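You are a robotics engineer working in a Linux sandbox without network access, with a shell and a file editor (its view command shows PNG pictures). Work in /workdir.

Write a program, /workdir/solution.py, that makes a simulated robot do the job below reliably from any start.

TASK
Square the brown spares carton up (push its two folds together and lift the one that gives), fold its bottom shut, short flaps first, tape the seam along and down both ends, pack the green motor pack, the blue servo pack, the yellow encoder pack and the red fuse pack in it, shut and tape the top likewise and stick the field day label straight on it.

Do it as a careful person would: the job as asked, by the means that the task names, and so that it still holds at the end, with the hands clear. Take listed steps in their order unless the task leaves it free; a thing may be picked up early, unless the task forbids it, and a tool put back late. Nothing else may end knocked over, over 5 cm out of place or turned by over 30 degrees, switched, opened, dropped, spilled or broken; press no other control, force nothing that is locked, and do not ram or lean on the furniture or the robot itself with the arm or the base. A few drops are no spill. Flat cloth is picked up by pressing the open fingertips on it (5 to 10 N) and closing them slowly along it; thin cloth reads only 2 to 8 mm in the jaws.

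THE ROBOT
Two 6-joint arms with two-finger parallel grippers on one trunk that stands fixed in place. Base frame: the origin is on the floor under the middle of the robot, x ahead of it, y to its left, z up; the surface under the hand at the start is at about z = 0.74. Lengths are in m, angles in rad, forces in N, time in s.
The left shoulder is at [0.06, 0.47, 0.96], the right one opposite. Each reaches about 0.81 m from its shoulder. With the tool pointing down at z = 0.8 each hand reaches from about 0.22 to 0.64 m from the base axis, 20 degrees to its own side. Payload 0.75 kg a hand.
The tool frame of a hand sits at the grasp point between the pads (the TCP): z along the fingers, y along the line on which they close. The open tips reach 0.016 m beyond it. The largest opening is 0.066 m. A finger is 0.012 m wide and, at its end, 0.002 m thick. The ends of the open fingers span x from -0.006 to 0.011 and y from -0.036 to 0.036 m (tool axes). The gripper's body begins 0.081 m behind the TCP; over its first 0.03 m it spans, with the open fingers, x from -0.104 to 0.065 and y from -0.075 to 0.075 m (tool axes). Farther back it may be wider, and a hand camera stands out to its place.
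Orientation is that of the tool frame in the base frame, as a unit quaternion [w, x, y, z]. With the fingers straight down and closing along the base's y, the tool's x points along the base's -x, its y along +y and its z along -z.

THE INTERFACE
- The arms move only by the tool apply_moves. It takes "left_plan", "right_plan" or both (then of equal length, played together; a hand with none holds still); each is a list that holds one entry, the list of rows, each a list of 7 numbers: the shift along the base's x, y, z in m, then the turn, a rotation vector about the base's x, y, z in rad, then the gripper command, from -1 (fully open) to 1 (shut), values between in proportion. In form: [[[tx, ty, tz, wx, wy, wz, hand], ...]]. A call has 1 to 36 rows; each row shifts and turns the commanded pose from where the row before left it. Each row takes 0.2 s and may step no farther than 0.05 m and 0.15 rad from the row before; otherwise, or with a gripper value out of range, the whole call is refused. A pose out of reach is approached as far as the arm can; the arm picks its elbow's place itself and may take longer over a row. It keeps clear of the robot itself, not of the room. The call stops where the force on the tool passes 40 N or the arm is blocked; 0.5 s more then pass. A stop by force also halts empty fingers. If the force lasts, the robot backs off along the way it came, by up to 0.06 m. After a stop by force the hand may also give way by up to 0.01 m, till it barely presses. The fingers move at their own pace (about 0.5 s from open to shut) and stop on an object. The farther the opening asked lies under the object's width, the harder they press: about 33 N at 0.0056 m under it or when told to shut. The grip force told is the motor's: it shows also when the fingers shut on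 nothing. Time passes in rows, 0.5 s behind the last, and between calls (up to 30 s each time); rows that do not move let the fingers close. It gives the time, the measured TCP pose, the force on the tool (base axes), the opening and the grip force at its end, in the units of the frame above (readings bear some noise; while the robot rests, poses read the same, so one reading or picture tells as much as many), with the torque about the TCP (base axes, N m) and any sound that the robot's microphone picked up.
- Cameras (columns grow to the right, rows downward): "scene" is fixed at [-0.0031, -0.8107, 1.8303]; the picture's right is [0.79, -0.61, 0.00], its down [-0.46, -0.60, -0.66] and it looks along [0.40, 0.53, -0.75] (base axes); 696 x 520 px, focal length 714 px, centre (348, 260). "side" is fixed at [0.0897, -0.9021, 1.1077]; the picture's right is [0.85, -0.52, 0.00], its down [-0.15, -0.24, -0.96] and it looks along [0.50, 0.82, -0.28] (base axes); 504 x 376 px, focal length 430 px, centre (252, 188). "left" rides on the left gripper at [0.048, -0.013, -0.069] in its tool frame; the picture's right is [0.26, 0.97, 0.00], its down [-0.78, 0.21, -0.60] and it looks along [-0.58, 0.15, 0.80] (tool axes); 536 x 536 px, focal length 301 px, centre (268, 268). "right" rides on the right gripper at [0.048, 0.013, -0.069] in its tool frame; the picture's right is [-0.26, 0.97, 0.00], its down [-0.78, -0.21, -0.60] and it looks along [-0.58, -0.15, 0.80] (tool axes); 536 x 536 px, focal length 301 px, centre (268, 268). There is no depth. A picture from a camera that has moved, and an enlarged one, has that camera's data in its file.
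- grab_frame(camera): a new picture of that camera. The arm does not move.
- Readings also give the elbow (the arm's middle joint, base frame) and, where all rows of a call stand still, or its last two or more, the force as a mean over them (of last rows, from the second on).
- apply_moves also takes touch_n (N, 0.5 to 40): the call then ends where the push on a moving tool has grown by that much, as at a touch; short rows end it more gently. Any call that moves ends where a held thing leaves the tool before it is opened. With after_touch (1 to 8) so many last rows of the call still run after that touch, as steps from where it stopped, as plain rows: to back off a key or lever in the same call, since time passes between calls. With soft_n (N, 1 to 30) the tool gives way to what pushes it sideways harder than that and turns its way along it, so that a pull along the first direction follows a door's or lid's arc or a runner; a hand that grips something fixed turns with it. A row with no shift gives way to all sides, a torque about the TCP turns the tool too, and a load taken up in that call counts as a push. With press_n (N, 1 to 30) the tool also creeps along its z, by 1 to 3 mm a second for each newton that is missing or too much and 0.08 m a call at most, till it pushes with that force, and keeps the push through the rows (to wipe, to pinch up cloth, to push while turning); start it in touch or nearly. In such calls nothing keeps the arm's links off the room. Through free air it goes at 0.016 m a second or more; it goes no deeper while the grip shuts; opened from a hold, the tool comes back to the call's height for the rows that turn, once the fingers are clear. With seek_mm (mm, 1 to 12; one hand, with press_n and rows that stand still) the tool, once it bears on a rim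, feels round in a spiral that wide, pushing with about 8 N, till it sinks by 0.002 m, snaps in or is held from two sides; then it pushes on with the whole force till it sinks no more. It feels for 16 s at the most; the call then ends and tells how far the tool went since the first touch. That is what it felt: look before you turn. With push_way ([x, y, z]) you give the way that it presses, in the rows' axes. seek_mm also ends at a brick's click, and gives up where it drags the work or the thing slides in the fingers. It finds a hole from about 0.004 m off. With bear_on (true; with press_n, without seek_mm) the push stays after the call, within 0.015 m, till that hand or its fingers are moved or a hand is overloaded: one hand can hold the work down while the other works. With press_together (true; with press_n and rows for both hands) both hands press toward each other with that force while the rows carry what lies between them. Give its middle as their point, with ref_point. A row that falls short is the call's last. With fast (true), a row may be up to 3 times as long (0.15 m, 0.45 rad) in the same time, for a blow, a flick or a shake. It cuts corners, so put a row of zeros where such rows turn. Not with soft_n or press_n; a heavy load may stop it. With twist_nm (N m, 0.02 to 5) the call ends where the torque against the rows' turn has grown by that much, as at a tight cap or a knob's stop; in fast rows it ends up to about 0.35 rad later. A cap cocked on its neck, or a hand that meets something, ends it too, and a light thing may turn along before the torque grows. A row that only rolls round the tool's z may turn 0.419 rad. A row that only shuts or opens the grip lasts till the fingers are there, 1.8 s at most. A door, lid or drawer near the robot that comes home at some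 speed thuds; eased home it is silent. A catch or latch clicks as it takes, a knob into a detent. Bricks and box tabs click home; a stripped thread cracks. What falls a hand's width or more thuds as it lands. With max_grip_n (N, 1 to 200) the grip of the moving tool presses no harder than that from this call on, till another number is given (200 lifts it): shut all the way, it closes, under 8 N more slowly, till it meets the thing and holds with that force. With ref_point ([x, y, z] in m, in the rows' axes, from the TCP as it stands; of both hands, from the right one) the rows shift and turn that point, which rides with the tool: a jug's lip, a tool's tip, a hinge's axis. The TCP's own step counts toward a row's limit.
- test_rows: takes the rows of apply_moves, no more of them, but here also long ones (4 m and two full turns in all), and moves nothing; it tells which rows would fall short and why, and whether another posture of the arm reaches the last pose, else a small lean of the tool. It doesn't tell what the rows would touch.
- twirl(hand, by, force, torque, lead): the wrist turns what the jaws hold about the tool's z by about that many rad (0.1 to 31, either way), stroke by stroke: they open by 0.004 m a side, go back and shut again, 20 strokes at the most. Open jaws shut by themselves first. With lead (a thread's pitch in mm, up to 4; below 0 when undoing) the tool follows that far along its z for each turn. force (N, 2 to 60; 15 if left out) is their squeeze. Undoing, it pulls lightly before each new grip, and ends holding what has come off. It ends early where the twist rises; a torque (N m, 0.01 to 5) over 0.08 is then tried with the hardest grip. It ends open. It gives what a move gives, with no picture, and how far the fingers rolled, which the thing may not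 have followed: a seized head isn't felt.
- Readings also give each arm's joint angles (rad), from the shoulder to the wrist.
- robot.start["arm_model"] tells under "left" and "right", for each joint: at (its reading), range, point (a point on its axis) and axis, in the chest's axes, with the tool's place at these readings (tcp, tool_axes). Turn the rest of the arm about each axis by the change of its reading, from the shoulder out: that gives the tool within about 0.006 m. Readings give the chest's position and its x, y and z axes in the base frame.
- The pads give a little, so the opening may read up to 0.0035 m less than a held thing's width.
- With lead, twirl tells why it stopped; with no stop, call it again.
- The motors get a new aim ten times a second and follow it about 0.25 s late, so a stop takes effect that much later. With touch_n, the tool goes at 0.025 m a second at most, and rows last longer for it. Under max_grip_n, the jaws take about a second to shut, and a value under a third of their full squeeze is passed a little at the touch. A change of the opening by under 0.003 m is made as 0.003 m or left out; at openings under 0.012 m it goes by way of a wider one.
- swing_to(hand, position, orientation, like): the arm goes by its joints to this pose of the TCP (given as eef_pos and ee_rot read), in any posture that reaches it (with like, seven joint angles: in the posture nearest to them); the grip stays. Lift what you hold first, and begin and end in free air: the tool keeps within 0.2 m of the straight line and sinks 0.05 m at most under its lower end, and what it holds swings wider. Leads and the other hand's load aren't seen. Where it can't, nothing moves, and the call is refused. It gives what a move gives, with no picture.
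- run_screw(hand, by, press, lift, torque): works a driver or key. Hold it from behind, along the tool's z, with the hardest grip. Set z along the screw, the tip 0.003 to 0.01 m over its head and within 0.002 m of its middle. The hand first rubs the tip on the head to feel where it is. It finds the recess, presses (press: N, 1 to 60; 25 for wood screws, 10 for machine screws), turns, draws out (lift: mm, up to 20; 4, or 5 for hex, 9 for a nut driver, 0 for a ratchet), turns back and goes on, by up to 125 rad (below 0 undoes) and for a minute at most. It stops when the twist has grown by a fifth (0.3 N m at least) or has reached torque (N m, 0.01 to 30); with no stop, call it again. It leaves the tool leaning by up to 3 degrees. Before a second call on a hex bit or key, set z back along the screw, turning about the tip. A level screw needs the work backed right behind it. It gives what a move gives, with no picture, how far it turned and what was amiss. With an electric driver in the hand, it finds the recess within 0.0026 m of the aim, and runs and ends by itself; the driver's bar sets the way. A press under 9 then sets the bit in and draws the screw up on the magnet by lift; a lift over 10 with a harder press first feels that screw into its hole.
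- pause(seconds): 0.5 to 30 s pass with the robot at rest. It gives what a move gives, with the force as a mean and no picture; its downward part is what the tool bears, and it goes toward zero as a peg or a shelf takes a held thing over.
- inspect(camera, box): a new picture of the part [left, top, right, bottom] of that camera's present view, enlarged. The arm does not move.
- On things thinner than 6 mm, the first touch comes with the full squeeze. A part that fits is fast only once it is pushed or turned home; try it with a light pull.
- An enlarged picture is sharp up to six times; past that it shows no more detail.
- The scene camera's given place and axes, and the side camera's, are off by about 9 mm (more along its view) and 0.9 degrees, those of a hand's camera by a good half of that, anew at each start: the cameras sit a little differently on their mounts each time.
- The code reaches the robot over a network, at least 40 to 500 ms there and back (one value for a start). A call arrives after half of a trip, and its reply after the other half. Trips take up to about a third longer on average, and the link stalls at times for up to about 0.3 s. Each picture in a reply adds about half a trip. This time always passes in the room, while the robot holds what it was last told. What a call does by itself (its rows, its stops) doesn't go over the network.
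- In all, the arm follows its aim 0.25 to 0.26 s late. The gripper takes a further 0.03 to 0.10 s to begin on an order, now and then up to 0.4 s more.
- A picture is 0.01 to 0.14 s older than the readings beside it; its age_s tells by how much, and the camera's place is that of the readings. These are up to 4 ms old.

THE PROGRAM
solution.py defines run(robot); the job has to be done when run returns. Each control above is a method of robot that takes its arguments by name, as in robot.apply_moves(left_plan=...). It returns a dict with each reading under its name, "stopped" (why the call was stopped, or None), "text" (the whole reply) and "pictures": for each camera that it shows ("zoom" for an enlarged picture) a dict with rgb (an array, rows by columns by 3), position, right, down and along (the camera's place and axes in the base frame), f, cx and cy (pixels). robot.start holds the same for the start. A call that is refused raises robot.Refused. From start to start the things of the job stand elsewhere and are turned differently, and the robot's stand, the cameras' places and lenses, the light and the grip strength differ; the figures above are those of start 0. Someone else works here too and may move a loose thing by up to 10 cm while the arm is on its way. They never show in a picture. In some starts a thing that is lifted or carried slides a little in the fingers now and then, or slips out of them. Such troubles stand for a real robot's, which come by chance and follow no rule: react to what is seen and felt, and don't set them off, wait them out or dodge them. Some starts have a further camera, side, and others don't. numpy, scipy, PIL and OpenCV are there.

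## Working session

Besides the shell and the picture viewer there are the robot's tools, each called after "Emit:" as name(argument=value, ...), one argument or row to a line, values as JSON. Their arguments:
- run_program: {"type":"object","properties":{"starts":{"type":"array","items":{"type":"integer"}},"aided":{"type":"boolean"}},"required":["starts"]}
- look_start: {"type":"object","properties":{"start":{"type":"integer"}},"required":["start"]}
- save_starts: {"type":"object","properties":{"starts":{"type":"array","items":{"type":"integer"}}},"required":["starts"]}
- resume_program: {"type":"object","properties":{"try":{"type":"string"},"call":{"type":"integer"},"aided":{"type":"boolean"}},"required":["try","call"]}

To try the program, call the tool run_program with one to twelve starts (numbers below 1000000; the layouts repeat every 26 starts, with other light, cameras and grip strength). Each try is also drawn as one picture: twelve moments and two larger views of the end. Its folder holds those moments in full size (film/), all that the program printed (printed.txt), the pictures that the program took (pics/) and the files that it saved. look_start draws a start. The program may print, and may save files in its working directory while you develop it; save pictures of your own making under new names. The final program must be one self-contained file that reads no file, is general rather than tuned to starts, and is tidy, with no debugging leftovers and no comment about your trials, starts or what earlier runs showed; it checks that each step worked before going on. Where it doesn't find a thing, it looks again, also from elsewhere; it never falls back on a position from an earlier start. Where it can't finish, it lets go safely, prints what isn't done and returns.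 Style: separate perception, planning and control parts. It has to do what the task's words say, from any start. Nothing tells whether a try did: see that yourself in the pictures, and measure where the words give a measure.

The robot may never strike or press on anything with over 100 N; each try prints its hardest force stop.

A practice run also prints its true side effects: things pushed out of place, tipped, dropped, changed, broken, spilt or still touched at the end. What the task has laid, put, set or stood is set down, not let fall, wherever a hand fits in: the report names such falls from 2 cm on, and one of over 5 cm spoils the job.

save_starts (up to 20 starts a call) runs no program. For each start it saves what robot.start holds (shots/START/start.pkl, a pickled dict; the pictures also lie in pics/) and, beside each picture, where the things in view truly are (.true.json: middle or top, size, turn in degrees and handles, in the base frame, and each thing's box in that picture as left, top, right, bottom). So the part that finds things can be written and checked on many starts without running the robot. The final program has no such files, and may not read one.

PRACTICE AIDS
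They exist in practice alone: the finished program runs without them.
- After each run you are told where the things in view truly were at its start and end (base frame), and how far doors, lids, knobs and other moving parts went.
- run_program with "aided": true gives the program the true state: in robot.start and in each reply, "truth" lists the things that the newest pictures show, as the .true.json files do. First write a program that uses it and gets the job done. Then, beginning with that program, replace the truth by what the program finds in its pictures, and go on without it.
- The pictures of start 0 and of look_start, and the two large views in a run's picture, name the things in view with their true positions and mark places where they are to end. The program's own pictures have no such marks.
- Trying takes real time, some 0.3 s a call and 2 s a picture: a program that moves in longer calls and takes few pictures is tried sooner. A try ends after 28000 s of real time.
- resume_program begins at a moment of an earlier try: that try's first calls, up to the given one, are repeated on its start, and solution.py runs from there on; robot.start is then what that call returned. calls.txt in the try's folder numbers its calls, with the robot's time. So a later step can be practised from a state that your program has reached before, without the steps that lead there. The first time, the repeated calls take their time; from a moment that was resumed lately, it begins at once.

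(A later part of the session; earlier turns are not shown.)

View /workdir/v/a.png

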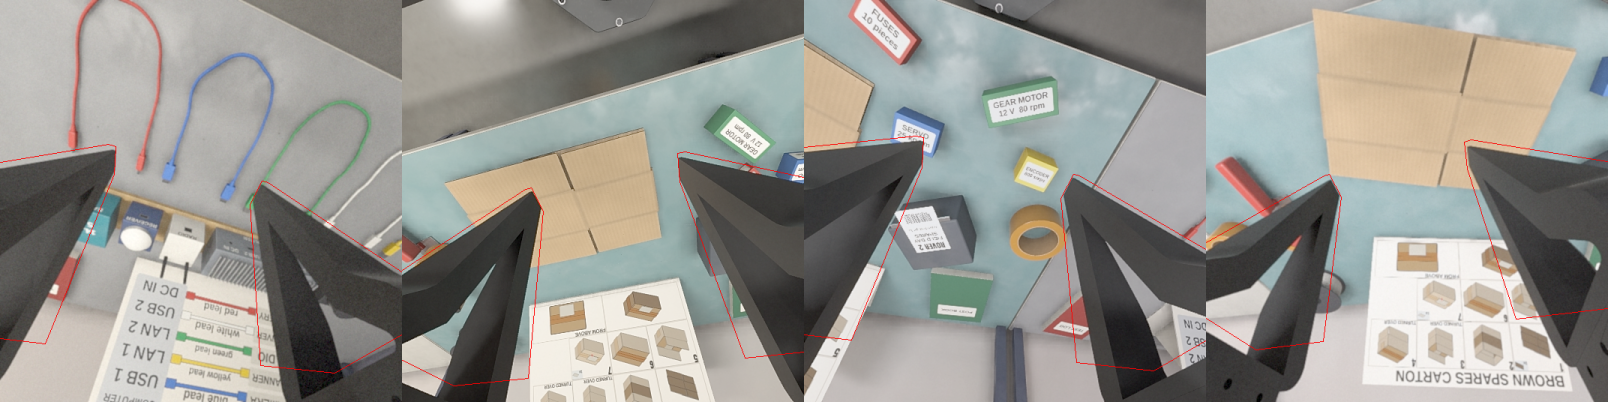

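```bash
cd /workdir && ls && wc -l src/*.py && cat src/a_geom.py src/b_view.py src/c_rig.py
```

```text
__pycache__
ba1.py
ba2.py
ba3.py
ba4.py
cal
dry.py
exp
fit2.py
fit3.py
fit4.py
fitk.py
ft.py
ft2.py
ft3.py
ft4.py
k2.py
k3.py
k4.py
k5.py
kin.py
lay.py
lib.py
mk.sh
mont.py
pics
runs
shots
sm.sh
solution.py
src
src_old
start0
summ.py
t_ik.py
v
  207 src/a_geom.py
   40 src/b_view.py
  169 src/c_rig.py
  230 src/y_dev.py
  646 total
import math

import cv2
import numpy as np
from scipy.optimize import least_squares
from scipy.spatial.transform import Rotation

# ======================================================================
# Geometry
# ======================================================================

X, Y, Z = np.eye(3)
SIDES = ("left", "right")
rad = math.radians


def vec(*values):
    return np.array(values, float)


def unit(v):
    v = np.asarray(v, float)
    return v / np.linalg.norm(v)


def norm(v):
    return float(np.linalg.norm(v))


def turn(axis, angle):
    return Rotation.from_rotvec(unit(axis) * angle).as_matrix()


def from_rotvec(w):
    return Rotation.from_rotvec(w).as_matrix()


def to_rotvec(R):
    return Rotation.from_matrix(R).as_rotvec()


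def wrap(angle, period=2 * math.pi):
    return (angle + period / 2) % period - period / 2


def heading(angle):
    return vec(math.cos(angle), math.sin(angle), 0.0)


def bearing(v):
    return math.atan2(v[1], v[0])


def axes_zy(z, y):
    """The rotation with this z axis whose y axis lies nearest to y."""
    z = unit(z)
    y = unit(np.asarray(y, float) - z * np.dot(y, z))
    return np.column_stack([np.cross(y, z), y, z])


def axes_zx(z, x):
    """The rotation with this z axis whose x axis lies nearest to x."""
    return axes_zy(z, np.cross(z, x))


class Pose:
    """A rigid frame: origin p and axes R. As a goal for a hand it may carry a force and a moment to exert."""

    def __init__(self, p=(0, 0, 0), R=None, load=None):
        self.p = np.array(p, float)
        self.R = np.eye(3) if R is None else np.array(R, float)
        self.load = np.zeros(6) if load is None else load

    def __mul__(self, other):
        return Pose(self.p + self.R @ other.p, self.R @ other.R)

    def __call__(self, points):
        return np.asarray(points, float) @ self.R.T + self.p

    def inv(self):
        return Pose(-self.R.T @ self.p, self.R.T)

    def shifted(self, d):
        return Pose(self.p + d, self.R, self.load)

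    def pushing(self, force, point=None):
        arm = np.zeros(3) if point is None else point - self.p
        return Pose(self.p, self.R, self.load + np.r_[force, np.cross(arm, force)])

    def slack(self):
        return Pose(self.p, self.R)

    def turned(self, R, about=None):
        about = self.p if about is None else about
        return Pose(about + R @ (self.p - about), R @ self.R)

    def toward(self, other, s):
        w = to_rotvec(other.R @ self.R.T)
        return Pose(self.p + s * (other.p - self.p), from_rotvec(s * w) @ self.R,
                    self.load + s * (other.load - self.load))

    def gap(self, other):
        return norm(other.p - self.p), norm(to_rotvec(other.R @ self.R.T))

    @property
    def yaw(self):
        return bearing(self.R[:, 0])


def flat_pose(x, y, z, yaw):
    return Pose((x, y, z), turn(Z, yaw))


# How the soft joints behave, from the shoulder to the wrist.
JOINT_STIFFNESS = vec(75, 190, 150, 44, 42, 10)  # N m/rad
JOINT_FRICTION = vec(2.5, 11, 8, 3.5, 4, 4) / 1000  # rad that a moving joint trails by
JOINT_SAG = vec(0, 2.7, 2.7, 10, 6, 2) / 1000  # rad for each N m of the arm's own weight


class ArmModel:
    """Kinematics of one arm, from the joint axes that the robot reports."""

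    def __init__(self, model, chest):
        used = [i for i, a in enumerate(model["axis"]) if norm(a) > 0.5]
        self.used = used
        self.at = np.array(model["at"])[used]
        self.limits = np.array(model["range"])[used]
        self.points = np.array(model["point"])[used] + chest
        self.axes = np.array([unit(model["axis"][i]) for i in used])
        axes = np.array(model["tool_axes"]).T
        self.tool = Pose(np.array(model["tcp"]) + chest, axes_zy(axes[:, 2], axes[:, 1]))
        self.shoulder = self.points[1]
        self.upper = norm(self.points[2] - self.points[1])
        self.fore = norm(self.points[4] - self.points[2])
        self.hand = norm(self.tool.p - self.points[4])
        self.zero = self.chain(np.zeros(6))
        rise = self.zero[1][2] - self.shoulder
        self.crook = math.atan2(rise[0], rise[2])

    def chain(self, q):
        """The tool's pose, a point on each joint's axis, and the axes."""
        move, points, axes = Pose(), [], []
        for point, axis, change in zip(self.points, self.axes, q - self.at):
            points.append(move(point))
            axes.append(move.R @ axis)
            R = from_rotvec(axis * change)
            move = move * Pose(point - R @ point, R)
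        return move * self.tool, np.array(points), np.array(axes)

    def solve(self, pose):
        """Both wrist postures that reach the pose with the elbow up; limits are not applied."""
        d = pose.p - self.hand * pose.R[:, 2] - self.shoulder
        reach = norm(d)
        if not 0.1 < reach < self.upper + self.fore - 1e-4:
            return []
        lift = math.acos((self.upper ** 2 + reach ** 2 - self.fore ** 2) / (2 * self.upper * reach))
        drop = math.acos((self.fore ** 2 + reach ** 2 - self.upper ** 2) / (2 * self.fore * reach))
        slope, swing = math.asin(d[2] / reach), bearing(d)
        q2 = math.pi / 2 - self.crook - slope - lift
        q3 = math.pi / 2 - (slope - drop) - q2
        tool0, _, axes0 = self.zero
        rest = (turn(Z, swing) @ turn(Y, q2 + q3)).T @ pose.R @ tool0.R.T
        bend = math.acos(min(1.0, max(-1.0, rest[2, 2])))
        first, last = math.atan2(rest[1, 2], rest[0, 2]), math.atan2(rest[2, 1], -rest[2, 0])
        s1, s4, s6 = np.sign(axes0[[0, 3, 5], 2])
        return [vec(s1 * swing, q2, q3, s4 * wrap(first + flip), sign * bend, s6 * wrap(last + flip))
                for flip, sign in ((0.0, 1), (math.pi, -1))]

    def room(self, q):
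        """How far (rad) the nearest joint is from its limit."""
        return float(min((q - self.limits[:, 0]).min(), (self.limits[:, 1] - q).min()))

    def follow(self, poses, q):
        """Joint angles along a run of near poses, starting from q; None where one is out of reach."""
        track = []
        for pose in poses:
            options = [q + wrap(s - q) for s in self.solve(pose)]
            if not options:
                return None
            q = min(options, key=lambda s: np.abs(s - q).max())
            track.append(q)
        return np.array(track)

    def rate(self, path, now=None):
        """The best wrist posture for a path: its margin (1 is ample, under 0 fails) and its first joint angles."""
        poses = [a.toward(b, k / n) for a, b in zip(path, path[1:])
                 for n in [1 + int(max(a.gap(b)[0] / 0.04, a.gap(b)[1] / 0.25))] for k in range(n)] + path[-1:]
        stretch = max(norm(p.p - self.hand * p.R[:, 2] - self.shoulder) for p in poses)
        best = (False, -1.0, None)
        for first in self.solve(poses[0]):
            track = self.follow(poses, first)
            if track is not None:
                margin = min((min(self.room(q) for q in track) - 0.08) / 0.2, (np.abs(track[:, 4]).min() - 0.1) / 0.2,
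                             (self.upper + self.fore - 0.005 - stretch) / 0.025)
                kept = now is not None and margin > 0.3 and now[4] * first[4] > 0
                best = max(best, (kept, margin, first), key=lambda option: option[:2])
        return best[1:]

    def give(self, q, load):
        """How far beyond q the joints have to aim to bear the arm's weight and exert the load."""
        tool, points, axes = self.chain(q)
        weight = np.zeros(6)
        for mass, centre, n in ((0.8, points[1:3].mean(0), 2), (0.75, points[[2, 4]].mean(0), 3),
                                (0.75, points[4] + 0.09 * tool.R[:, 2], 6)):
            weight[:n] += (np.cross(centre - points[:n], -9.81 * mass * Z) * axes[:n]).sum(1)
        torque = ((np.cross(tool.p - points, load[:3]) + load[3:]) * axes).sum(1)
        return torque / JOINT_STIFFNESS - JOINT_SAG * weight


# ======================================================================
# Perception: pictures
# ======================================================================


class View:
    """A picture with its camera: pose has x to the picture's right, y down and z along the view."""

    def __init__(self, picture, pose=None):
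        self.rgb = np.ascontiguousarray(picture["rgb"], np.uint8)
        self.f = float(picture["f"])
        self.centre = vec(picture["cx"], picture["cy"]) - 0.5
        self.given = Pose(picture["position"], axes_zx(picture["along"], picture["right"]))
        self.pose = self.given if pose is None else pose
        self.size = vec(self.rgb.shape[1], self.rgb.shape[0])

    def project(self, points):
        local = self.pose.inv()(points)
        return self.centre + self.f * local[..., :2] / np.maximum(local[..., 2:], 1e-3)

    def rays(self, pixels):
        flat = (np.asarray(pixels, float) - self.centre) / self.f
        return np.concatenate([flat, np.ones(flat.shape[:-1] + (1,))], -1) @ self.pose.R.T

    def on_level(self, pixels, z):
        rays = self.rays(pixels)
        return self.pose.p + rays * (z - self.pose.p[2]) / rays[..., 2:]

    def sample(self, points, image=None):
        """The picture's values where it shows these points (an array of rows by columns by 3)."""
        pixels = self.project(points).astype(np.float32)
        return cv2.remap(self.rgb if image is None else image, pixels, None, cv2.INTER_LINEAR)


def grid(frame, half_x, half_y, step):
    """Points on a frame's xy plane, laid out as a picture: x to the right, y upward."""
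    x, y = np.meshgrid(np.arange(-half_x, half_x + step / 2, step), np.arange(half_y, -half_y - step / 2, -step))
    return frame(np.dstack([x, y, np.zeros_like(x)]))


# ======================================================================
# Control: moving the arms
# ======================================================================

MAX_GAP = 0.066
ROW_TIME = 0.2


class Trouble(Exception):
    """A step could not be done or did not pass its check."""


class Arm:
    """One arm: turns true tool poses into commands that make up for its offsets, sag and friction."""

    def __init__(self, side, start):
        self.side = side
        self.model = ArmModel(start["arm_model"][side], np.array(start["chest position"], float))
        self.offsets = np.zeros(6)  # true joint angles less the readings
        self.jaws = -1.0
        self.update(start)
        self.hold()

    def update(self, reply):
        w, x, y, z = reply[self.side + "_ee_rot"]
        self.reported = Pose(reply[self.side + "_eef_pos"], Rotation.from_quat([x, y, z, w]).as_matrix())
        self.read = np.array(reply[self.side + "_joint angles"], float)[self.model.used]
        self.force = np.array(reply[self.side + "_ft_force"], float)
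        self.gap = float(reply[self.side + "_finger_gap"])

    @property
    def q(self):
        return self.read + self.offsets

    @property
    def pose(self):
        return self.model.chain(self.q)[0]

    def hold(self):
        """Take over the robot's own state after a stop: it aims at where it stands."""
        self.aim, self.sent, self.wanted = self.pose, self.reported, self.read
        self.lead, self.trim = np.zeros(6), np.zeros(6)

    def track(self, poses):
        track = self.model.follow(poses, self.q)
        if track is None or min(self.model.room(q - self.offsets) for q in track) < 0.01:
            raise Trouble("a move of the %s arm is out of reach" % self.side)
        return track

    def row(self, pose, q):
        wanted = q - self.offsets + self.model.give(q, pose.load) + self.trim
        self.lead = np.clip(self.lead + 10 * (wanted - self.wanted), -JOINT_FRICTION, JOINT_FRICTION)
        command = self.model.chain(wanted + self.lead)[0]
        step = np.r_[command.p - self.sent.p, to_rotvec(command.R @ self.sent.R.T)]
        step[:3] *= min(1.0, 0.0495 / max(norm(step[:3]), 1e-9))
        step[3:] *= min(1.0, 0.149 / max(norm(step[3:]), 1e-9))
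        self.sent = Pose(self.sent.p + step[:3], from_rotvec(step[3:]) @ self.sent.R)
        self.aim, self.wanted = pose, wanted
        return [float(v) for v in step] + [self.jaws]

    def posture(self, pose):
        """The joint angles for a pose that are nearest the present ones and clear of the limits."""
        options = [q for q in self.model.solve(pose) if self.model.room(q - self.offsets) > 0.03]
        if not options:
            raise Trouble("a pose of the %s arm is out of reach" % self.side)
        return min(options, key=lambda q: np.abs(q - self.q).max() + 3 * (q[4] < 0))


class Rig:
    """Both arms. Goals are true tool poses, given as {side: pose or list of poses}."""

    def __init__(self, robot):
        self.robot = robot
        self.arms = {s: Arm(s, robot.start) for s in SIDES}

    def __getitem__(self, side):
        return self.arms[side]

    def note(self, reply):
        for arm in self.arms.values():
            arm.update(reply)
        return reply

    def jump(self, side, q):
        """Let the robot go to these joint angles by its own way; its aim is known from then on."""
        arm = self[side]
        pose = arm.model.chain(q - arm.offsets)[0]
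        x, y, z, w = Rotation.from_matrix(pose.R).as_quat()
        like = np.zeros(7)
        like[arm.model.used] = q - arm.offsets
        self.note(self.robot.swing_to(hand=side, position=pose.p.tolist(), orientation=[w, x, y, z],
                                      like=like.tolist()))
        arm.hold()
        arm.aim, arm.sent, arm.wanted = arm.model.chain(q)[0], pose, q - arm.offsets

    def take_over(self, side):
        self.jump(side, self[side].q)

    def play(self, paths, **options):
        """Send each hand's poses, one a row. Returns why the robot stopped, or None."""
        tracks = {s: list(zip(poses, self[s].track(poses))) for s, poses in paths.items()}
        for first in range(0, max(len(t) for t in tracks.values()), 36):
            plans = {s + "_plan": [[self[s].row(*step) for step in t[first:first + 36]]] for s, t in tracks.items()}
            reply = self.note(self.robot.apply_moves(**plans, **options))
            if reply["stopped"]:
                for side in tracks:
                    self[side].hold()
                return reply["stopped"]
        return None

    def go(self, paths, speed=0.15, spin=0.6, jaws=None, **options):
        """Move through waypoints along straight lines; the hands reach their n-th waypoints together."""
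        for side, gap in (jaws or {}).items():
            self[side].jaws = float(np.clip(1 - 2 * gap / MAX_GAP, -1, 1))
        paths = {s: [self[s].aim] + (p if isinstance(p, list) else [p]) for s, p in paths.items()}
        legs = max(len(p) for p in paths.values()) - 1
        paths = {s: p + [p[-1]] * (legs + 1 - len(p)) for s, p in paths.items()}
        steps = {s: [] for s in paths}
        for i in range(legs):
            seconds = 0.0
            for s, p in paths.items():
                distance, angle = p[i].gap(p[i + 1])
                seconds = max(seconds, distance / speed, angle / spin, norm(p[i + 1].load - p[i].load) / 20)
                if distance > 0.05:
                    self[s].trim = np.zeros(6)
            rows = max(1, math.ceil(seconds / ROW_TIME - 1e-6))
            for s, p in paths.items():
                steps[s] += [p[i].toward(p[i + 1], k / rows) for k in range(1, rows + 1)]
        return self.play(steps, **options)

    def set_jaws(self, gaps, **options):
        return self.go({s: self[s].aim for s in gaps}, jaws=gaps, **options)

    def settle(self, sides, tolerance=0.0015, tries=2):
        """In free air, bring the hands onto their aims by making up for what the joints still miss."""
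        for _ in range(tries):
            late = [self[s] for s in sides if self[s].pose.gap(self[s].aim)[0] > tolerance]
            for arm in late:
                arm.trim = arm.trim + np.clip(arm.track([arm.aim])[0] - arm.q, -0.03, 0.03)
            if late:
                self.play({arm.side: [arm.aim] for arm in late})

    def swing(self, goals, speed=0.2, spin=0.6):
        """Go by the joints to a pose, or to the start of a path in a posture that suits the whole of it."""
        ends = {}
        for side, goal in goals.items():
            arm, path = self[side], goal if isinstance(goal, list) else [goal]
            here = arm.track([arm.aim])[0]
            margin, there = arm.model.rate(path, here)
            if margin < 0:
                raise Trouble("a move of the %s arm is out of reach" % side)
            arm.trim = np.zeros(6)
            if here[4] * there[4] < 0:
                self.jump(side, there)
                here = there
            ends[side] = here, there, path[0]
        rows = 1
        for side, (a, b, _) in ends.items():
            probe = [self[side].model.chain(a + (b - a) * k / 12)[0] for k in range(13)]
            for u, v in zip(probe, probe[1:]):
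                distance, angle = u.gap(v)
                rows = max(rows, math.ceil(12 * max(distance / speed, angle / spin) / ROW_TIME))
        return self.play({s: [self[s].model.chain(a + (b - a) * k / rows)[0] for k in range(1, rows)] + [goal]
                          for s, (a, b, goal) in ends.items()})

    def pause(self, seconds):
        self.note(self.robot.pause(seconds=seconds))
```

```bash
cd /workdir && cat src/y_dev.py lib.py mk.sh sm.sh dry.py
```

```text
# ---------------------------------------------------------------- development helpers
import pickle, json, os
np.set_printoptions(precision=4, suppress=True, linewidth=170)


class Tap:
    """Wraps the robot; logs every call and keeps the newest truth."""
    def __init__(self, robot):
        self._r = robot; self.start = robot.start; self.Refused = robot.Refused
        self.truth = {}; self.n = 0; self.k = 0; self.rig = None; self.last = robot.start; self.log = open('log.txt', 'w'); self.recs = []
        self._take(robot.start)
    def _take(self, r):
        self.fresh = set()
        for t in r.get('truth') or []:
            k = t['name'].replace('brown spares ', ''); self.truth[k] = t; self.fresh.add(k)
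        if 'left_eef_pos' in r: self.last = r
    def __getattr__(self, name):
        f = getattr(self._r, name)
        def call(**k):
            r = f(**k); self.n += 1; self._take(r)
            o = {a: b for a, b in k.items() if not a.endswith('_plan')}
            n = [(a[0], len(b[0])) for a, b in k.items() if a.endswith('_plan')]
            s = '%d %s %s %s t=%s stop=%s' % (self.n, name, n, o, self.last.get('time_s'), r.get('stopped'))
            if 'left_eef_pos' in r:
                for h in SIDES:
                    s += ' | %s p%s f%s m%s g%s/%s' % (h[0], r[h + '_eef_pos'], r[h + '_ft_force'], r[h + '_moment'], r[h + '_finger_gap'], r[h + '_finger_force'])
                extra = [l for l in r['text'].split('\n') if not l.startswith(('left', 'right', 'time_s', 'chest', 'truth'))]
                if extra: s += ' || ' + '; '.join(extra)[:300]
            self.log.write(s + '\n'); self.log.flush()
            pics = {c: {a: (b.tolist() if hasattr(b, 'tolist') else b) for a, b in p.items() if a != 'rgb'} for c, p in (r.get('pictures') or {}).items()}
            with open('recs.jsonl', 'a') as fo:
                fo.write(json.dumps({'n': self.n, 'who': ''.join(a for a, b in n), 'call': name, 'opts': str(o), 'pics': pics, 'truth': r.get('truth'), 'stop': r.get('stopped'),
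                                     'arm': {h: dict(aim=[a.aim.p.tolist(), a.aim.R.tolist(), a.aim.load.tolist()], sent=[a.sent.p.tolist(), a.sent.R.tolist()], jaws=a.jaws, **{k: getattr(a, k).tolist() for k in ('wanted', 'lead', 'trim', 'offsets')}) for h, a in self.rig.arms.items()} if self.rig else None,
                                     'read': {a: b for a, b in self.last.items() if a.startswith(('left_', 'right_', 'time_s'))}}) + '\n')
            return r
        return call


def show(rig, tag='', sides=SIDES):
    s = tag
    for h in sides:
        m = rig[h].pose; a = rig[h].aim
        s += ' |%s p%s e%s r%s f%s g%.1f' % (h[0], m.p.round(3), ((m.p - a.p) * 1000).round(0), np.degrees(to_rotvec(m.R @ a.R.T)).round(0), rig[h].force.round(0), rig[h].gap * 1000)
    print(s)


def cstate(tap, tag=''):
    T = tap.truth; s = tag
    if 'carton' in T and 'carton' in tap.fresh:
        c = T['carton']; s += ' body %s y%s t%s' % (c['centre'], c['yaw'], c['tilt'])
    if 'carton inside' in T: s += ' in %s y%s' % (T['carton inside']['top'], T['carton inside']['yaw'])
    for k in sorted(T):
        if 'now' in T[k] and k in tap.fresh:
            s += ' %s=%d' % (''.join(w[0] for w in k.split()[1:3]), T[k]['now'])
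    print(s)


def snap(tap, name, cam='scene', centre=None, size=0.5):
    """Saves a picture, enlarged about a point if one is given."""
    if centre is None:
        p = tap.grab_frame(camera=cam)['pictures'][cam]
    else:
        c = tap.cams[cam]; d = np.array(centre) - c['position']; z = d @ c['along']
        u, v = c['cx'] + c['f'] * (d @ c['right']) / z, c['cy'] + c['f'] * (d @ c['down']) / z
        W, H = 2 * c['cx'], 2 * c['cy']; w = min(W, c['f'] * size / z) / 2; h = w * H / W
        u = min(max(u, w), W - w); v = min(max(v, h), H - h)
        p = tap.inspect(camera=cam, box=[int(u - w), int(v - h), int(u + w), int(v + h)])['pictures']['zoom']
    im = np.ascontiguousarray(p['rgb'][..., ::-1]); im = (255 * (im / 255.) ** 0.75).astype(np.uint8)
    cv2.putText(im, name, (5, 20), 0, 0.7, (0, 255, 255), 2)
    tap.k += 1
    cv2.imwrite('s_%03d_%s.png' % (tap.k, name), im)
    return p


def begin(robot, frm=None, usecal=True):
    """frm = 'RUN:CALL' when resuming."""
    import glob
    recs = []
    if frm:
        d, n = frm.split(':'); d = glob.glob('/workdir/runs/%s*' % d)[0]; n = int(n)
        first = pickle.load(open(d + '/first.pkl', 'rb')) if glob.glob(d + '/first.pkl') else pickle.load(open('/workdir/shots/%d/start.pkl' % int(d.split('start')[1]), 'rb'))
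        recs = [r for r in map(json.loads, open(d + '/recs.jsonl')) if r['n'] <= n]
        for k, v in list(recs[-1]['read'].items()) + list(first.items()): robot.start.setdefault(k, v)
    else:
        first = robot.start
    pickle.dump(first, open('first.pkl', 'wb'))
    with open('recs.jsonl', 'w') as fo:
        for r in recs: fo.write(json.dumps(r) + '\n')
    tap = Tap(robot); rig = tap.rig = Rig(tap); tap.cams = first['pictures']; tap.first = first
    if frm:
        tap.n = n; now = tap.truth; tap.truth = {}; tap._take({'truth': first.get('truth')})
        for r in recs: tap._take(r)
        tap.truth.update(now)
        r = [r for r in recs if r['call'] in ('apply_moves', 'swing_to')][-1]
        for h in SIDES:
            a = rig[h]
            if 'arm' in r:
                o = r['arm'][h]; a.jaws = o['jaws']; a.offsets = np.array(o['offsets']); a.sent = Pose(*o['sent']); a.aim = Pose(o['aim'][0], o['aim'][1], np.array(o['aim'][2]))
                for k in ('wanted', 'lead', 'trim'): setattr(a, k, np.array(o[k]))
                if r['stop'] and h[0] in r.get('who', 'lr'): a.hold()
            else: a.jaws = r['aim'][h][2]
    tap.st = int((d if frm else os.getcwd()).split('start')[-1].split('_')[0]) if 'start' in (d if frm else os.getcwd()) else 25
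    if (not frm or 'arm' not in r) and usecal:
        x = pickle.load(open('/workdir/cal/%d.pkl' % tap.st, 'rb'))['x']
        for h, k in (('left', 0), ('right', 12)): rig[h].offsets = x[k:k + 6].copy(); rig.take_over(h)
    return tap, rig


def at(R,tip,p): return Pose(np.array(p)-R@np.array(tip,float),R)
def body(tap):
    T=tap.truth['carton inside']; y=rad(T['yaw']); R=turn(Z,y)
    return Pose(vec(T['top'][0],T['top'][1],0.74)+R@vec(0,0.045,0),R)
TIP=vec(0.0025,0,0.016)
def down(yaw): return axes_zy(-Z,heading(yaw))
CAM_P = {'left': vec(0.048, -0.013, -0.069), 'right': vec(0.048, 0.013, -0.069)}
CAM_A = {'left': unit(vec(-0.58, 0.15, 0.80)), 'right': unit(vec(-0.58, -0.15, 0.80))}
def hsnap(tap, name, side, centre, size):
    """Hand camera, enlarged about a point."""
    c = tap.grab_frame(camera=side)['pictures'][side]; tap.cams = dict(tap.cams); tap.cams[side] = c
    return snap(tap, name, side, centre, size)


def dev_look(rig, side, eye, target, floor=0.80):
    """The reachable tool pose that puts the camera at eye looking at target, with the hand highest."""
    a = unit(np.array(target) - eye); A = axes_zx(vec(-0.25, CAM_A[side][1] * 0.3, 0.97), X); best = None; now = rig[side].q; m = rig[side].model
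    for k in range(36):
        R = turn(a, rad(10 * k)) @ axes_zx(a, vec(1, 0.1, 0.01)) @ A.T; P = Pose(eye - R @ CAM_P[side], R)
        low = P(np.array([[0, .036, .016], [0, -.036, .016], [-.104, 0, -.1], [0, .075, -.08], [0, -.075, -.08], [-.104, 0, -.15], [0, 0, -.22]]))[:, 2].min()
        for q in m.solve(P):
            if m.room(q) > 0.1 and q[4] > 0.1 and low > floor:
                c = np.abs(q - now).max()
                if best is None or c < best[0]: best = c, P
    return best[1]


def tr(tap, name, key='centre'):
    return np.array(tap.truth['carton ' + name][key], float)
def box(tap):
    """Standing carton from truth: origin on the table under its middle, x across (away from robot), y along (to the left)."""
    T = tap.truth['carton inside']; return flat_pose(T['top'][0], T['top'][1], 0.74, wrap(rad(T['yaw'] + 90), math.pi))
def flaps(tap, end):
    return ' '.join('%s=%s%s' % (w[0], tap.truth['carton %s %s flap' % (w, end)]['now'], '' if 'carton %s %s flap' % (w, end) in tap.fresh else '?') for w in ('left', 'right', 'front', 'back') if 'carton %s %s flap' % (w, end) in tap.truth)


def cview(tap, side, centre=None, size=0.3):
    """Calibrated hand-camera view (dev calibration file)."""
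    c = pickle.load(open('/workdir/cal/%d.pkl' % tap.st, 'rb')); k = 12 * SIDES.index(side); x = c['x']
    P = tap.rig[side].pose * Pose(*c['mount'][side]) * Pose(x[k + 6:k + 9], from_rotvec(x[k + 9:k + 12]))
    v = View(tap.grab_frame(camera=side)['pictures'][side], P)
    if centre is not None:
        u = v.project(np.array(centre)); w = min(268, v.f * size / 2 / norm(centre - P.p)); u = np.clip(u, w, 536 - w)
        z = View(tap.inspect(camera=side, box=[int(u[0] - w), int(u[1] - w), int(u[0] + w), int(u[1] + w)])['pictures']['zoom'])
        z.pose = P * v.given.inv() * z.given; v = z
    tap.k += 1; pickle.dump(dict(rgb=v.rgb, f=v.f, centre=v.centre, p=v.pose.p, R=v.pose.R), open('v_%03d.pkl' % tap.k, 'wb'))
    return v
def save(tap, name, rgb):
    im = np.ascontiguousarray(rgb[..., ::-1]); cv2.putText(im, name, (5, 20), 0, 0.7, (0, 255, 255), 2); tap.k += 1
    cv2.imwrite('s_%03d_%s.png' % (tap.k, name), im)
def loadv(fn):
    d = pickle.load(open(fn, 'rb')); v = View.__new__(View); v.rgb = d['rgb']; v.f = d['f']; v.centre = d['centre']; v.pose = Pose(d['p'], d['R']); v.size = vec(*v.rgb.shape[1::-1]); return v


ROLLER = vec(0.1415, -0.0505, 0)
def grasp(beta, u=-0.04, k=-1):
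    b = rad(beta); return Pose((u, -0.018, -0.008), axes_zx(vec(math.sin(b), 0, -math.cos(b)), k * vec(math.cos(b), 0, math.sin(b))))
def gun(p, al, t=Y):
    a = rad(al); u = -math.cos(a) * t - math.sin(a) * Z; v = -math.sin(a) * t + math.cos(a) * Z
    return at(np.column_stack([u, v, np.cross(u, v)]), ROLLER, p)
def gunstate(tap, g, tag=''):
    """In-hand error of the gun from truth."""
    a = tap.rig['right']; tap.grab_frame(camera='right'); t = tap.truth['red tape gun']; G = a.pose * g.inv()
    c, h = G.inv()(np.array(t['centre'])), G.inv()(np.array(t['handles'][0])); d = c - h
    print(tag, 'gun c', (c * 1000).round(), 'pitch %.1f pry %.1f' % (math.degrees(math.atan2(d[2], d[0])), math.degrees(math.atan2(d[1], d[0]) - math.atan2(0.0173, 0.0937))), 'gap', a.gap, 'm', tap.last['right_moment'], 'f', a.force, '' if 'red tape gun' in tap.fresh else 'stale', tap.n)


def lean(az, tau):
    """Tool leaning back toward az by tau; jaws close across."""
    b = heading(az); return axes_zx(-b * math.sin(tau) - Z * math.cos(tau), b * math.cos(tau) - Z * math.sin(tau))
def tapes(tap):
    for k, t in tap.truth.items():
        if 'tape' in k and 'roll' not in k and k in tap.fresh: print('   ', k, {a: b for a, b in t.items() if a not in ('name', 'box')})
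SG = {'left': 1, 'right': -1}
def fork(s, c, yaw, roll, out=0.0, F=0.0):
    e = heading(yaw + math.pi / 2); o = e * SG[s]
    R = turn(e, roll) @ lean(bearing(o), rad(90 - 10 * math.cos(roll)))
    return at(R, TIP, c + o * (0.1135 + out)).pushing(-o * F)
def carry_path(s, c0, yaw0, c1, yaw1, r0, roll, zc, F):
    hi0, hi1 = vec(*c0[:2], zc), vec(*c1[:2], zc)
    return [fork(s, c0, yaw0, r0, 0, F)] + [fork(s, hi0 + (hi1 - hi0) * k, yaw0 + (yaw1 - yaw0) * k, r0 + roll * k, 0, F) for k in np.linspace(0, 1, 9)] + [fork(s, c1, yaw1, r0 + roll, 0, F)]
def box2(tap):
    """Standing carton from its wall truths."""
    k = next((k for k in ('carton left wall', 'carton right wall', 'carton back wall') if k in tap.fresh), 'carton left wall'); t = tap.truth[k]
    c, p = np.array(t['centre']), np.array(t['pivot']); d = unit(c - p); n = np.cross(t['axis'], d)
    C = c + n * (0.0768 if 'back' in k else 0.1118); yaw = bearing(d) + (math.pi / 2 if 'back' in k else 0)
    return flat_pose(C[0], C[1], 0.74, wrap(yaw, math.pi))
def bst(tap, tag, end='top'):
    tap.grab_frame(camera='scene'); B = box2(tap); print(tag, flaps(tap, end), B.p[:2].round(3), round(math.degrees(B.yaw), 1), tap.n); return B
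def dcarry(rig, B, B1, h=0.085):
    c0, c1 = B((0, 0, h)), B1((0, 0, h - 0.002)); zc = c0[2] + 0.02
    P = {s: [fork(s, c0 + Z * 0.17, B.yaw, 0, 0.04), fork(s, c0, B.yaw, 0, 0.025)] + carry_path(s, c0, B.yaw, c1, B1.yaw, 0, 0, zc, 7) for s in SIDES}
    rig.set_jaws({s: 0.045 for s in SIDES}); rig.swing(P); rig.go({s: P[s][1] for s in SIDES}); rig.settle(SIDES)
    rig.go({s: [fork(s, c0, B.yaw, 0, 0.003), P[s][2]] for s in SIDES}, speed=0.05)
    rig.go({s: P[s][3:] for s in SIDES}, speed=0.06, spin=0.4)
    rig.go({s: [fork(s, c1, B1.yaw, 0, 0.025), fork(s, c1 + Z * 0.17, B1.yaw, 0, 0.04)] for s in SIDES}, speed=0.1)
SIZE = {'green motor pack': (0.096, 0.042, 0.040), 'blue servo pack': (0.062, 0.046, 0.034), 'yellow encoder pack': (0.054, 0.048, 0.038), 'red fuse pack': (0.066, 0.038, 0.024)}
def ppose(tap, n):
    t = tap.truth[n]; return flat_pose(*t['centre'], rad(t['yaw']))
def pgrip(n, off=0.0, tilt=0.0, depth=0.016):
    return at(turn(Y, tilt) @ axes_zx(-Z, X), TIP, vec(off, 0, SIZE[n][2] / 2 - depth))
def dpick(rig, s, n, P, g, lift=0.1):
    opts = [P, P * Pose(R=turn(Z, math.pi))]; P = min(opts, key=lambda P: abs(wrap(P.yaw - bearing(rig[s].model.shoulder - P.p)))); G = P * g
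    back = unit((rig[s].model.shoulder - G.p) * vec(1, 1, 0)); hi = G.shifted(Z * lift + back * 0.03)
    rig.set_jaws({s: 0.066}); rig.swing({s: [hi, G]}); rig.go({s: G.shifted(Z * 0.03)}); rig.settle([s]); rig.go({s: G}, speed=0.06); rig.set_jaws({s: SIZE[n][1] - 0.006})
    print(n, 'gap', rig[s].gap); rig.go({s: [G.shifted(Z * 0.05), hi]}, speed=0.1)
def dplace(rig, s, n, P, g, lift=0.1, play=0.008, back=0.03):
    G = P * g; back = back * unit((rig[s].model.shoulder - G.p) * vec(1, 1, 0)); hi = G.shifted(Z * lift + back)
    rig.swing({s: [hi, G]}); rig.go({s: G.shifted(Z * 0.05)}, speed=0.08); rig.settle([s]); rig.go({s: G}, speed=0.04); show(rig, n, [s]); rig.set_jaws({s: SIZE[n][1] + play}); rig.go({s: [G.shifted(Z * 0.04), hi]}, speed=0.1)
SH = vec(0.006, 0, 0)
def short(B, H, s, th, r=0.036, dz=0, F=0):
    ey = B.R[:, 1]; t = rad(th); k = SG[s]; R = lean(bearing(k * ey), rad(33 if k > 0 else 28))
    return at(R, TIP, B((0, k * (0.112 - r * math.sin(t) + 0.006 * math.cos(t)), H + r * math.cos(t) + 0.004 * math.sin(t) + dz))).pushing(F * (-k * ey * math.cos(t) - Z * math.sin(t)))
def long(B, H, s, th, dz=0, F=0, da=0):
    ex, ey = B.R[:, 0], B.R[:, 1]; t = rad(th); k = SG[s]; R = lean(bearing(k * ey), rad(55 if k > 0 else 35))
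    u = max(t, 0); a = 0.077 - 0.075 * math.sin(t) + 0.017 * math.sin(u) + 0.010 * math.cos(u) + da; z = H + 0.075 * math.cos(t) - 0.017 * math.cos(u) + 0.006 * math.sin(u) + dz
    return at(R, TIP, B((k * a, 0.05 - k * 0.012, z))).pushing(F * (-k * ex * math.cos(u) - Z * math.sin(u)))
def lgrip(pitch, k, depth=0.018):
    """Tool in the label's frame (x along it, away from the free end)."""
    p = rad(pitch); return at(axes_zx(vec(math.cos(p), 0, -math.sin(p)), k * Y), TIP, vec(-0.0465 + depth, 0, -depth * math.tan(p) * 0.5))
import glob,re
for f in sorted(glob.glob('/workdir/src/[a-y]_*.py')): exec(open(f).read())
def gridded(im,hx,hy,step,every=0.01,c=(0,0)):
    im=im.copy()
    for x in np.arange(math.ceil((c[0]-hx)/every)*every,c[0]+hx,every):
        u=int(round((x-c[0]+hx)/step)); cv2.line(im,(u,0),(u,8),(255,255,0),1); cv2.putText(im,'%d'%round(x*1000),(u-10,20),0,0.33,(255,255,0))
        for y in np.arange(math.ceil((c[1]-hy)/every)*every,c[1]+hy,every):
            v=int(round((hy-y+c[1])/step)); im[max(v-1,0):v+1,max(u-1,0):u+1]=(255,255,0); cv2.putText(im,'%d'%round(y*1000),(0,v+3),0,0.33,(255,255,0))
    return im
def out(ims,fn='/workdir/v/a.png',cols=None):
    H=max(i.shape[0] for i in ims); W=max(i.shape[1] for i in ims); cols=cols or len(ims)
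    ims=[np.pad(i if i.ndim==3 else np.dstack([i]*3),((0,H-i.shape[0]),(0,W-i.shape[1]),(0,0))) for i in ims]; ims+=[ims[0]*0]*(-len(ims)%cols)
    cv2.imwrite(fn,np.vstack([np.hstack(ims[k:k+cols]) for k in range(0,len(ims),cols)])[...,::-1])
def truth(st):
    T={}
    for f in glob.glob('/workdir/shots/%d/pics/*.true.json'%st):
        for t in json.load(open(f))['things']: T[t['name'].replace('brown spares ','')]=t
    return T
def start(st): return pickle.load(open('/workdir/shots/%d/start.pkl'%st,'rb'))
#!/bin/bash
# mk.sh exp/file.py : dev build
cd /workdir; cat src/[a-x]_*.py src/y_dev.py $1 > solution.py; python3 -m py_compile solution.py
#!/bin/bash
# sm.sh cols scale [glob] : montage of the newest run's snapshots
cd /workdir; rm -f v/a.png; D=${4:-$(ls -d runs/* | sort -V | tail -1)}; python3 mont.py $1 $2 v/a.png $(eval ls $D/s_${3:-*}.png); echo $D
"""dry.py START|RUNDIR:CALL : runs solution.py against a kinematics-only stand-in."""
import sys,os,pickle,json,glob,runpy,io,contextlib,traceback
import numpy as np
from scipy.spatial.transform import Rotation
G=runpy.run_path('/workdir/solution.py')
class Fake:
    class Refused(Exception): pass
    def __init__(s,arg):
        if ':' in arg:
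            d,n=arg.split(':'); d=glob.glob('/workdir/runs/%s*'%d)[0]; st=int(d.split('start')[1].split('_')[0])%26
            s.start=pickle.load(open('/workdir/shots/%d/start.pkl'%st,'rb')); T={}
            for l in open(d+'/recs.jsonl'):
                r=json.loads(l)
                if r['n']>int(n): break
                s.start.update(r['read'])
                for t in r['truth'] or []: T[t['name']]=t
        else:
            st=int(arg); s.start=pickle.load(open('/workdir/shots/%d/start.pkl'%st,'rb')); T={}
            for f in glob.glob('/workdir/shots/%d/pics/*.true.json'%st):
                for t in json.load(open(f))['things']: T[t['name']]=t
        s.start['truth']=list(T.values()); s.start['dry']=True; s.r=dict(s.start)
        s.m={h:G['ArmModel'](s.start['arm_model'][h],np.array(s.start['chest position'])) for h in ('left','right')}
    def _set(s,h,P,q):
        x,y,z,w=Rotation.from_matrix(P.R).as_quat(); s.r[h+'_eef_pos']=list(P.p); s.r[h+'_ee_rot']=[w,x,y,z]
        s.r[h+'_joint angles']=list(np.insert(q,2,0))
    def apply_moves(s,**k):
        s.r=dict(s.r)
        for h in s.m:
            if h+'_plan' not in k: continue
            w,x,y,z=s.r[h+'_ee_rot']; P=G['Pose'](s.r[h+'_eef_pos'],Rotation.from_quat([x,y,z,w]).as_matrix())
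            q=np.delete(s.r[h+'_joint angles'],2)
            for row in k[h+'_plan'][0]:
                assert np.linalg.norm(row[:3])<=0.05 and np.linalg.norm(row[3:6])<=0.15,row
                P=G['Pose'](P.p+row[:3],G['from_rotvec'](row[3:6])@P.R); q2=s.m[h].follow([P],q)[0]
                if np.abs(q2-q).max()>0.5: print('!! jump',h,q.round(2),q2.round(2),file=sys.stderr)
                q=q2; s.r[h+'_finger_gap']=(1-row[6])*0.033
            s._set(h,P,q)
        s.r['time_s']+=0.5+0.2*len(next(v for a,v in k.items() if a.endswith('_plan'))[0])
        return s.r
    def swing_to(s,hand,position,orientation,like=None):
        s.r=dict(s.r); w,x,y,z=orientation; s._set(hand,G['Pose'](position,Rotation.from_quat([x,y,z,w]).as_matrix()),np.delete(like,2)); return s.r
    def pause(s,**k): return s.r
    def grab_frame(s,camera): return {'pictures':{camera:s.start['pictures'][camera]},'stopped':None}
    def inspect(s,camera,box): return {'pictures':{'zoom':s.start['pictures'][camera]},'stopped':None}
os.makedirs('/tmp/dry',exist_ok=True); os.chdir('/tmp/dry')
f=Fake(sys.argv[1]); buf=io.StringIO()
try:
    with contextlib.redirect_stdout(buf if len(sys.argv)<3 else sys.stdout): G['run'](f)
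    print('dry ok, t=%.0f'%f.r['time_s'])
except Exception:
    print(buf.getvalue()[-400:]); print(''.join(l for l in traceback.format_exc().splitlines(True) if not l.strip().startswith(('~','^')))[-1200:])
```

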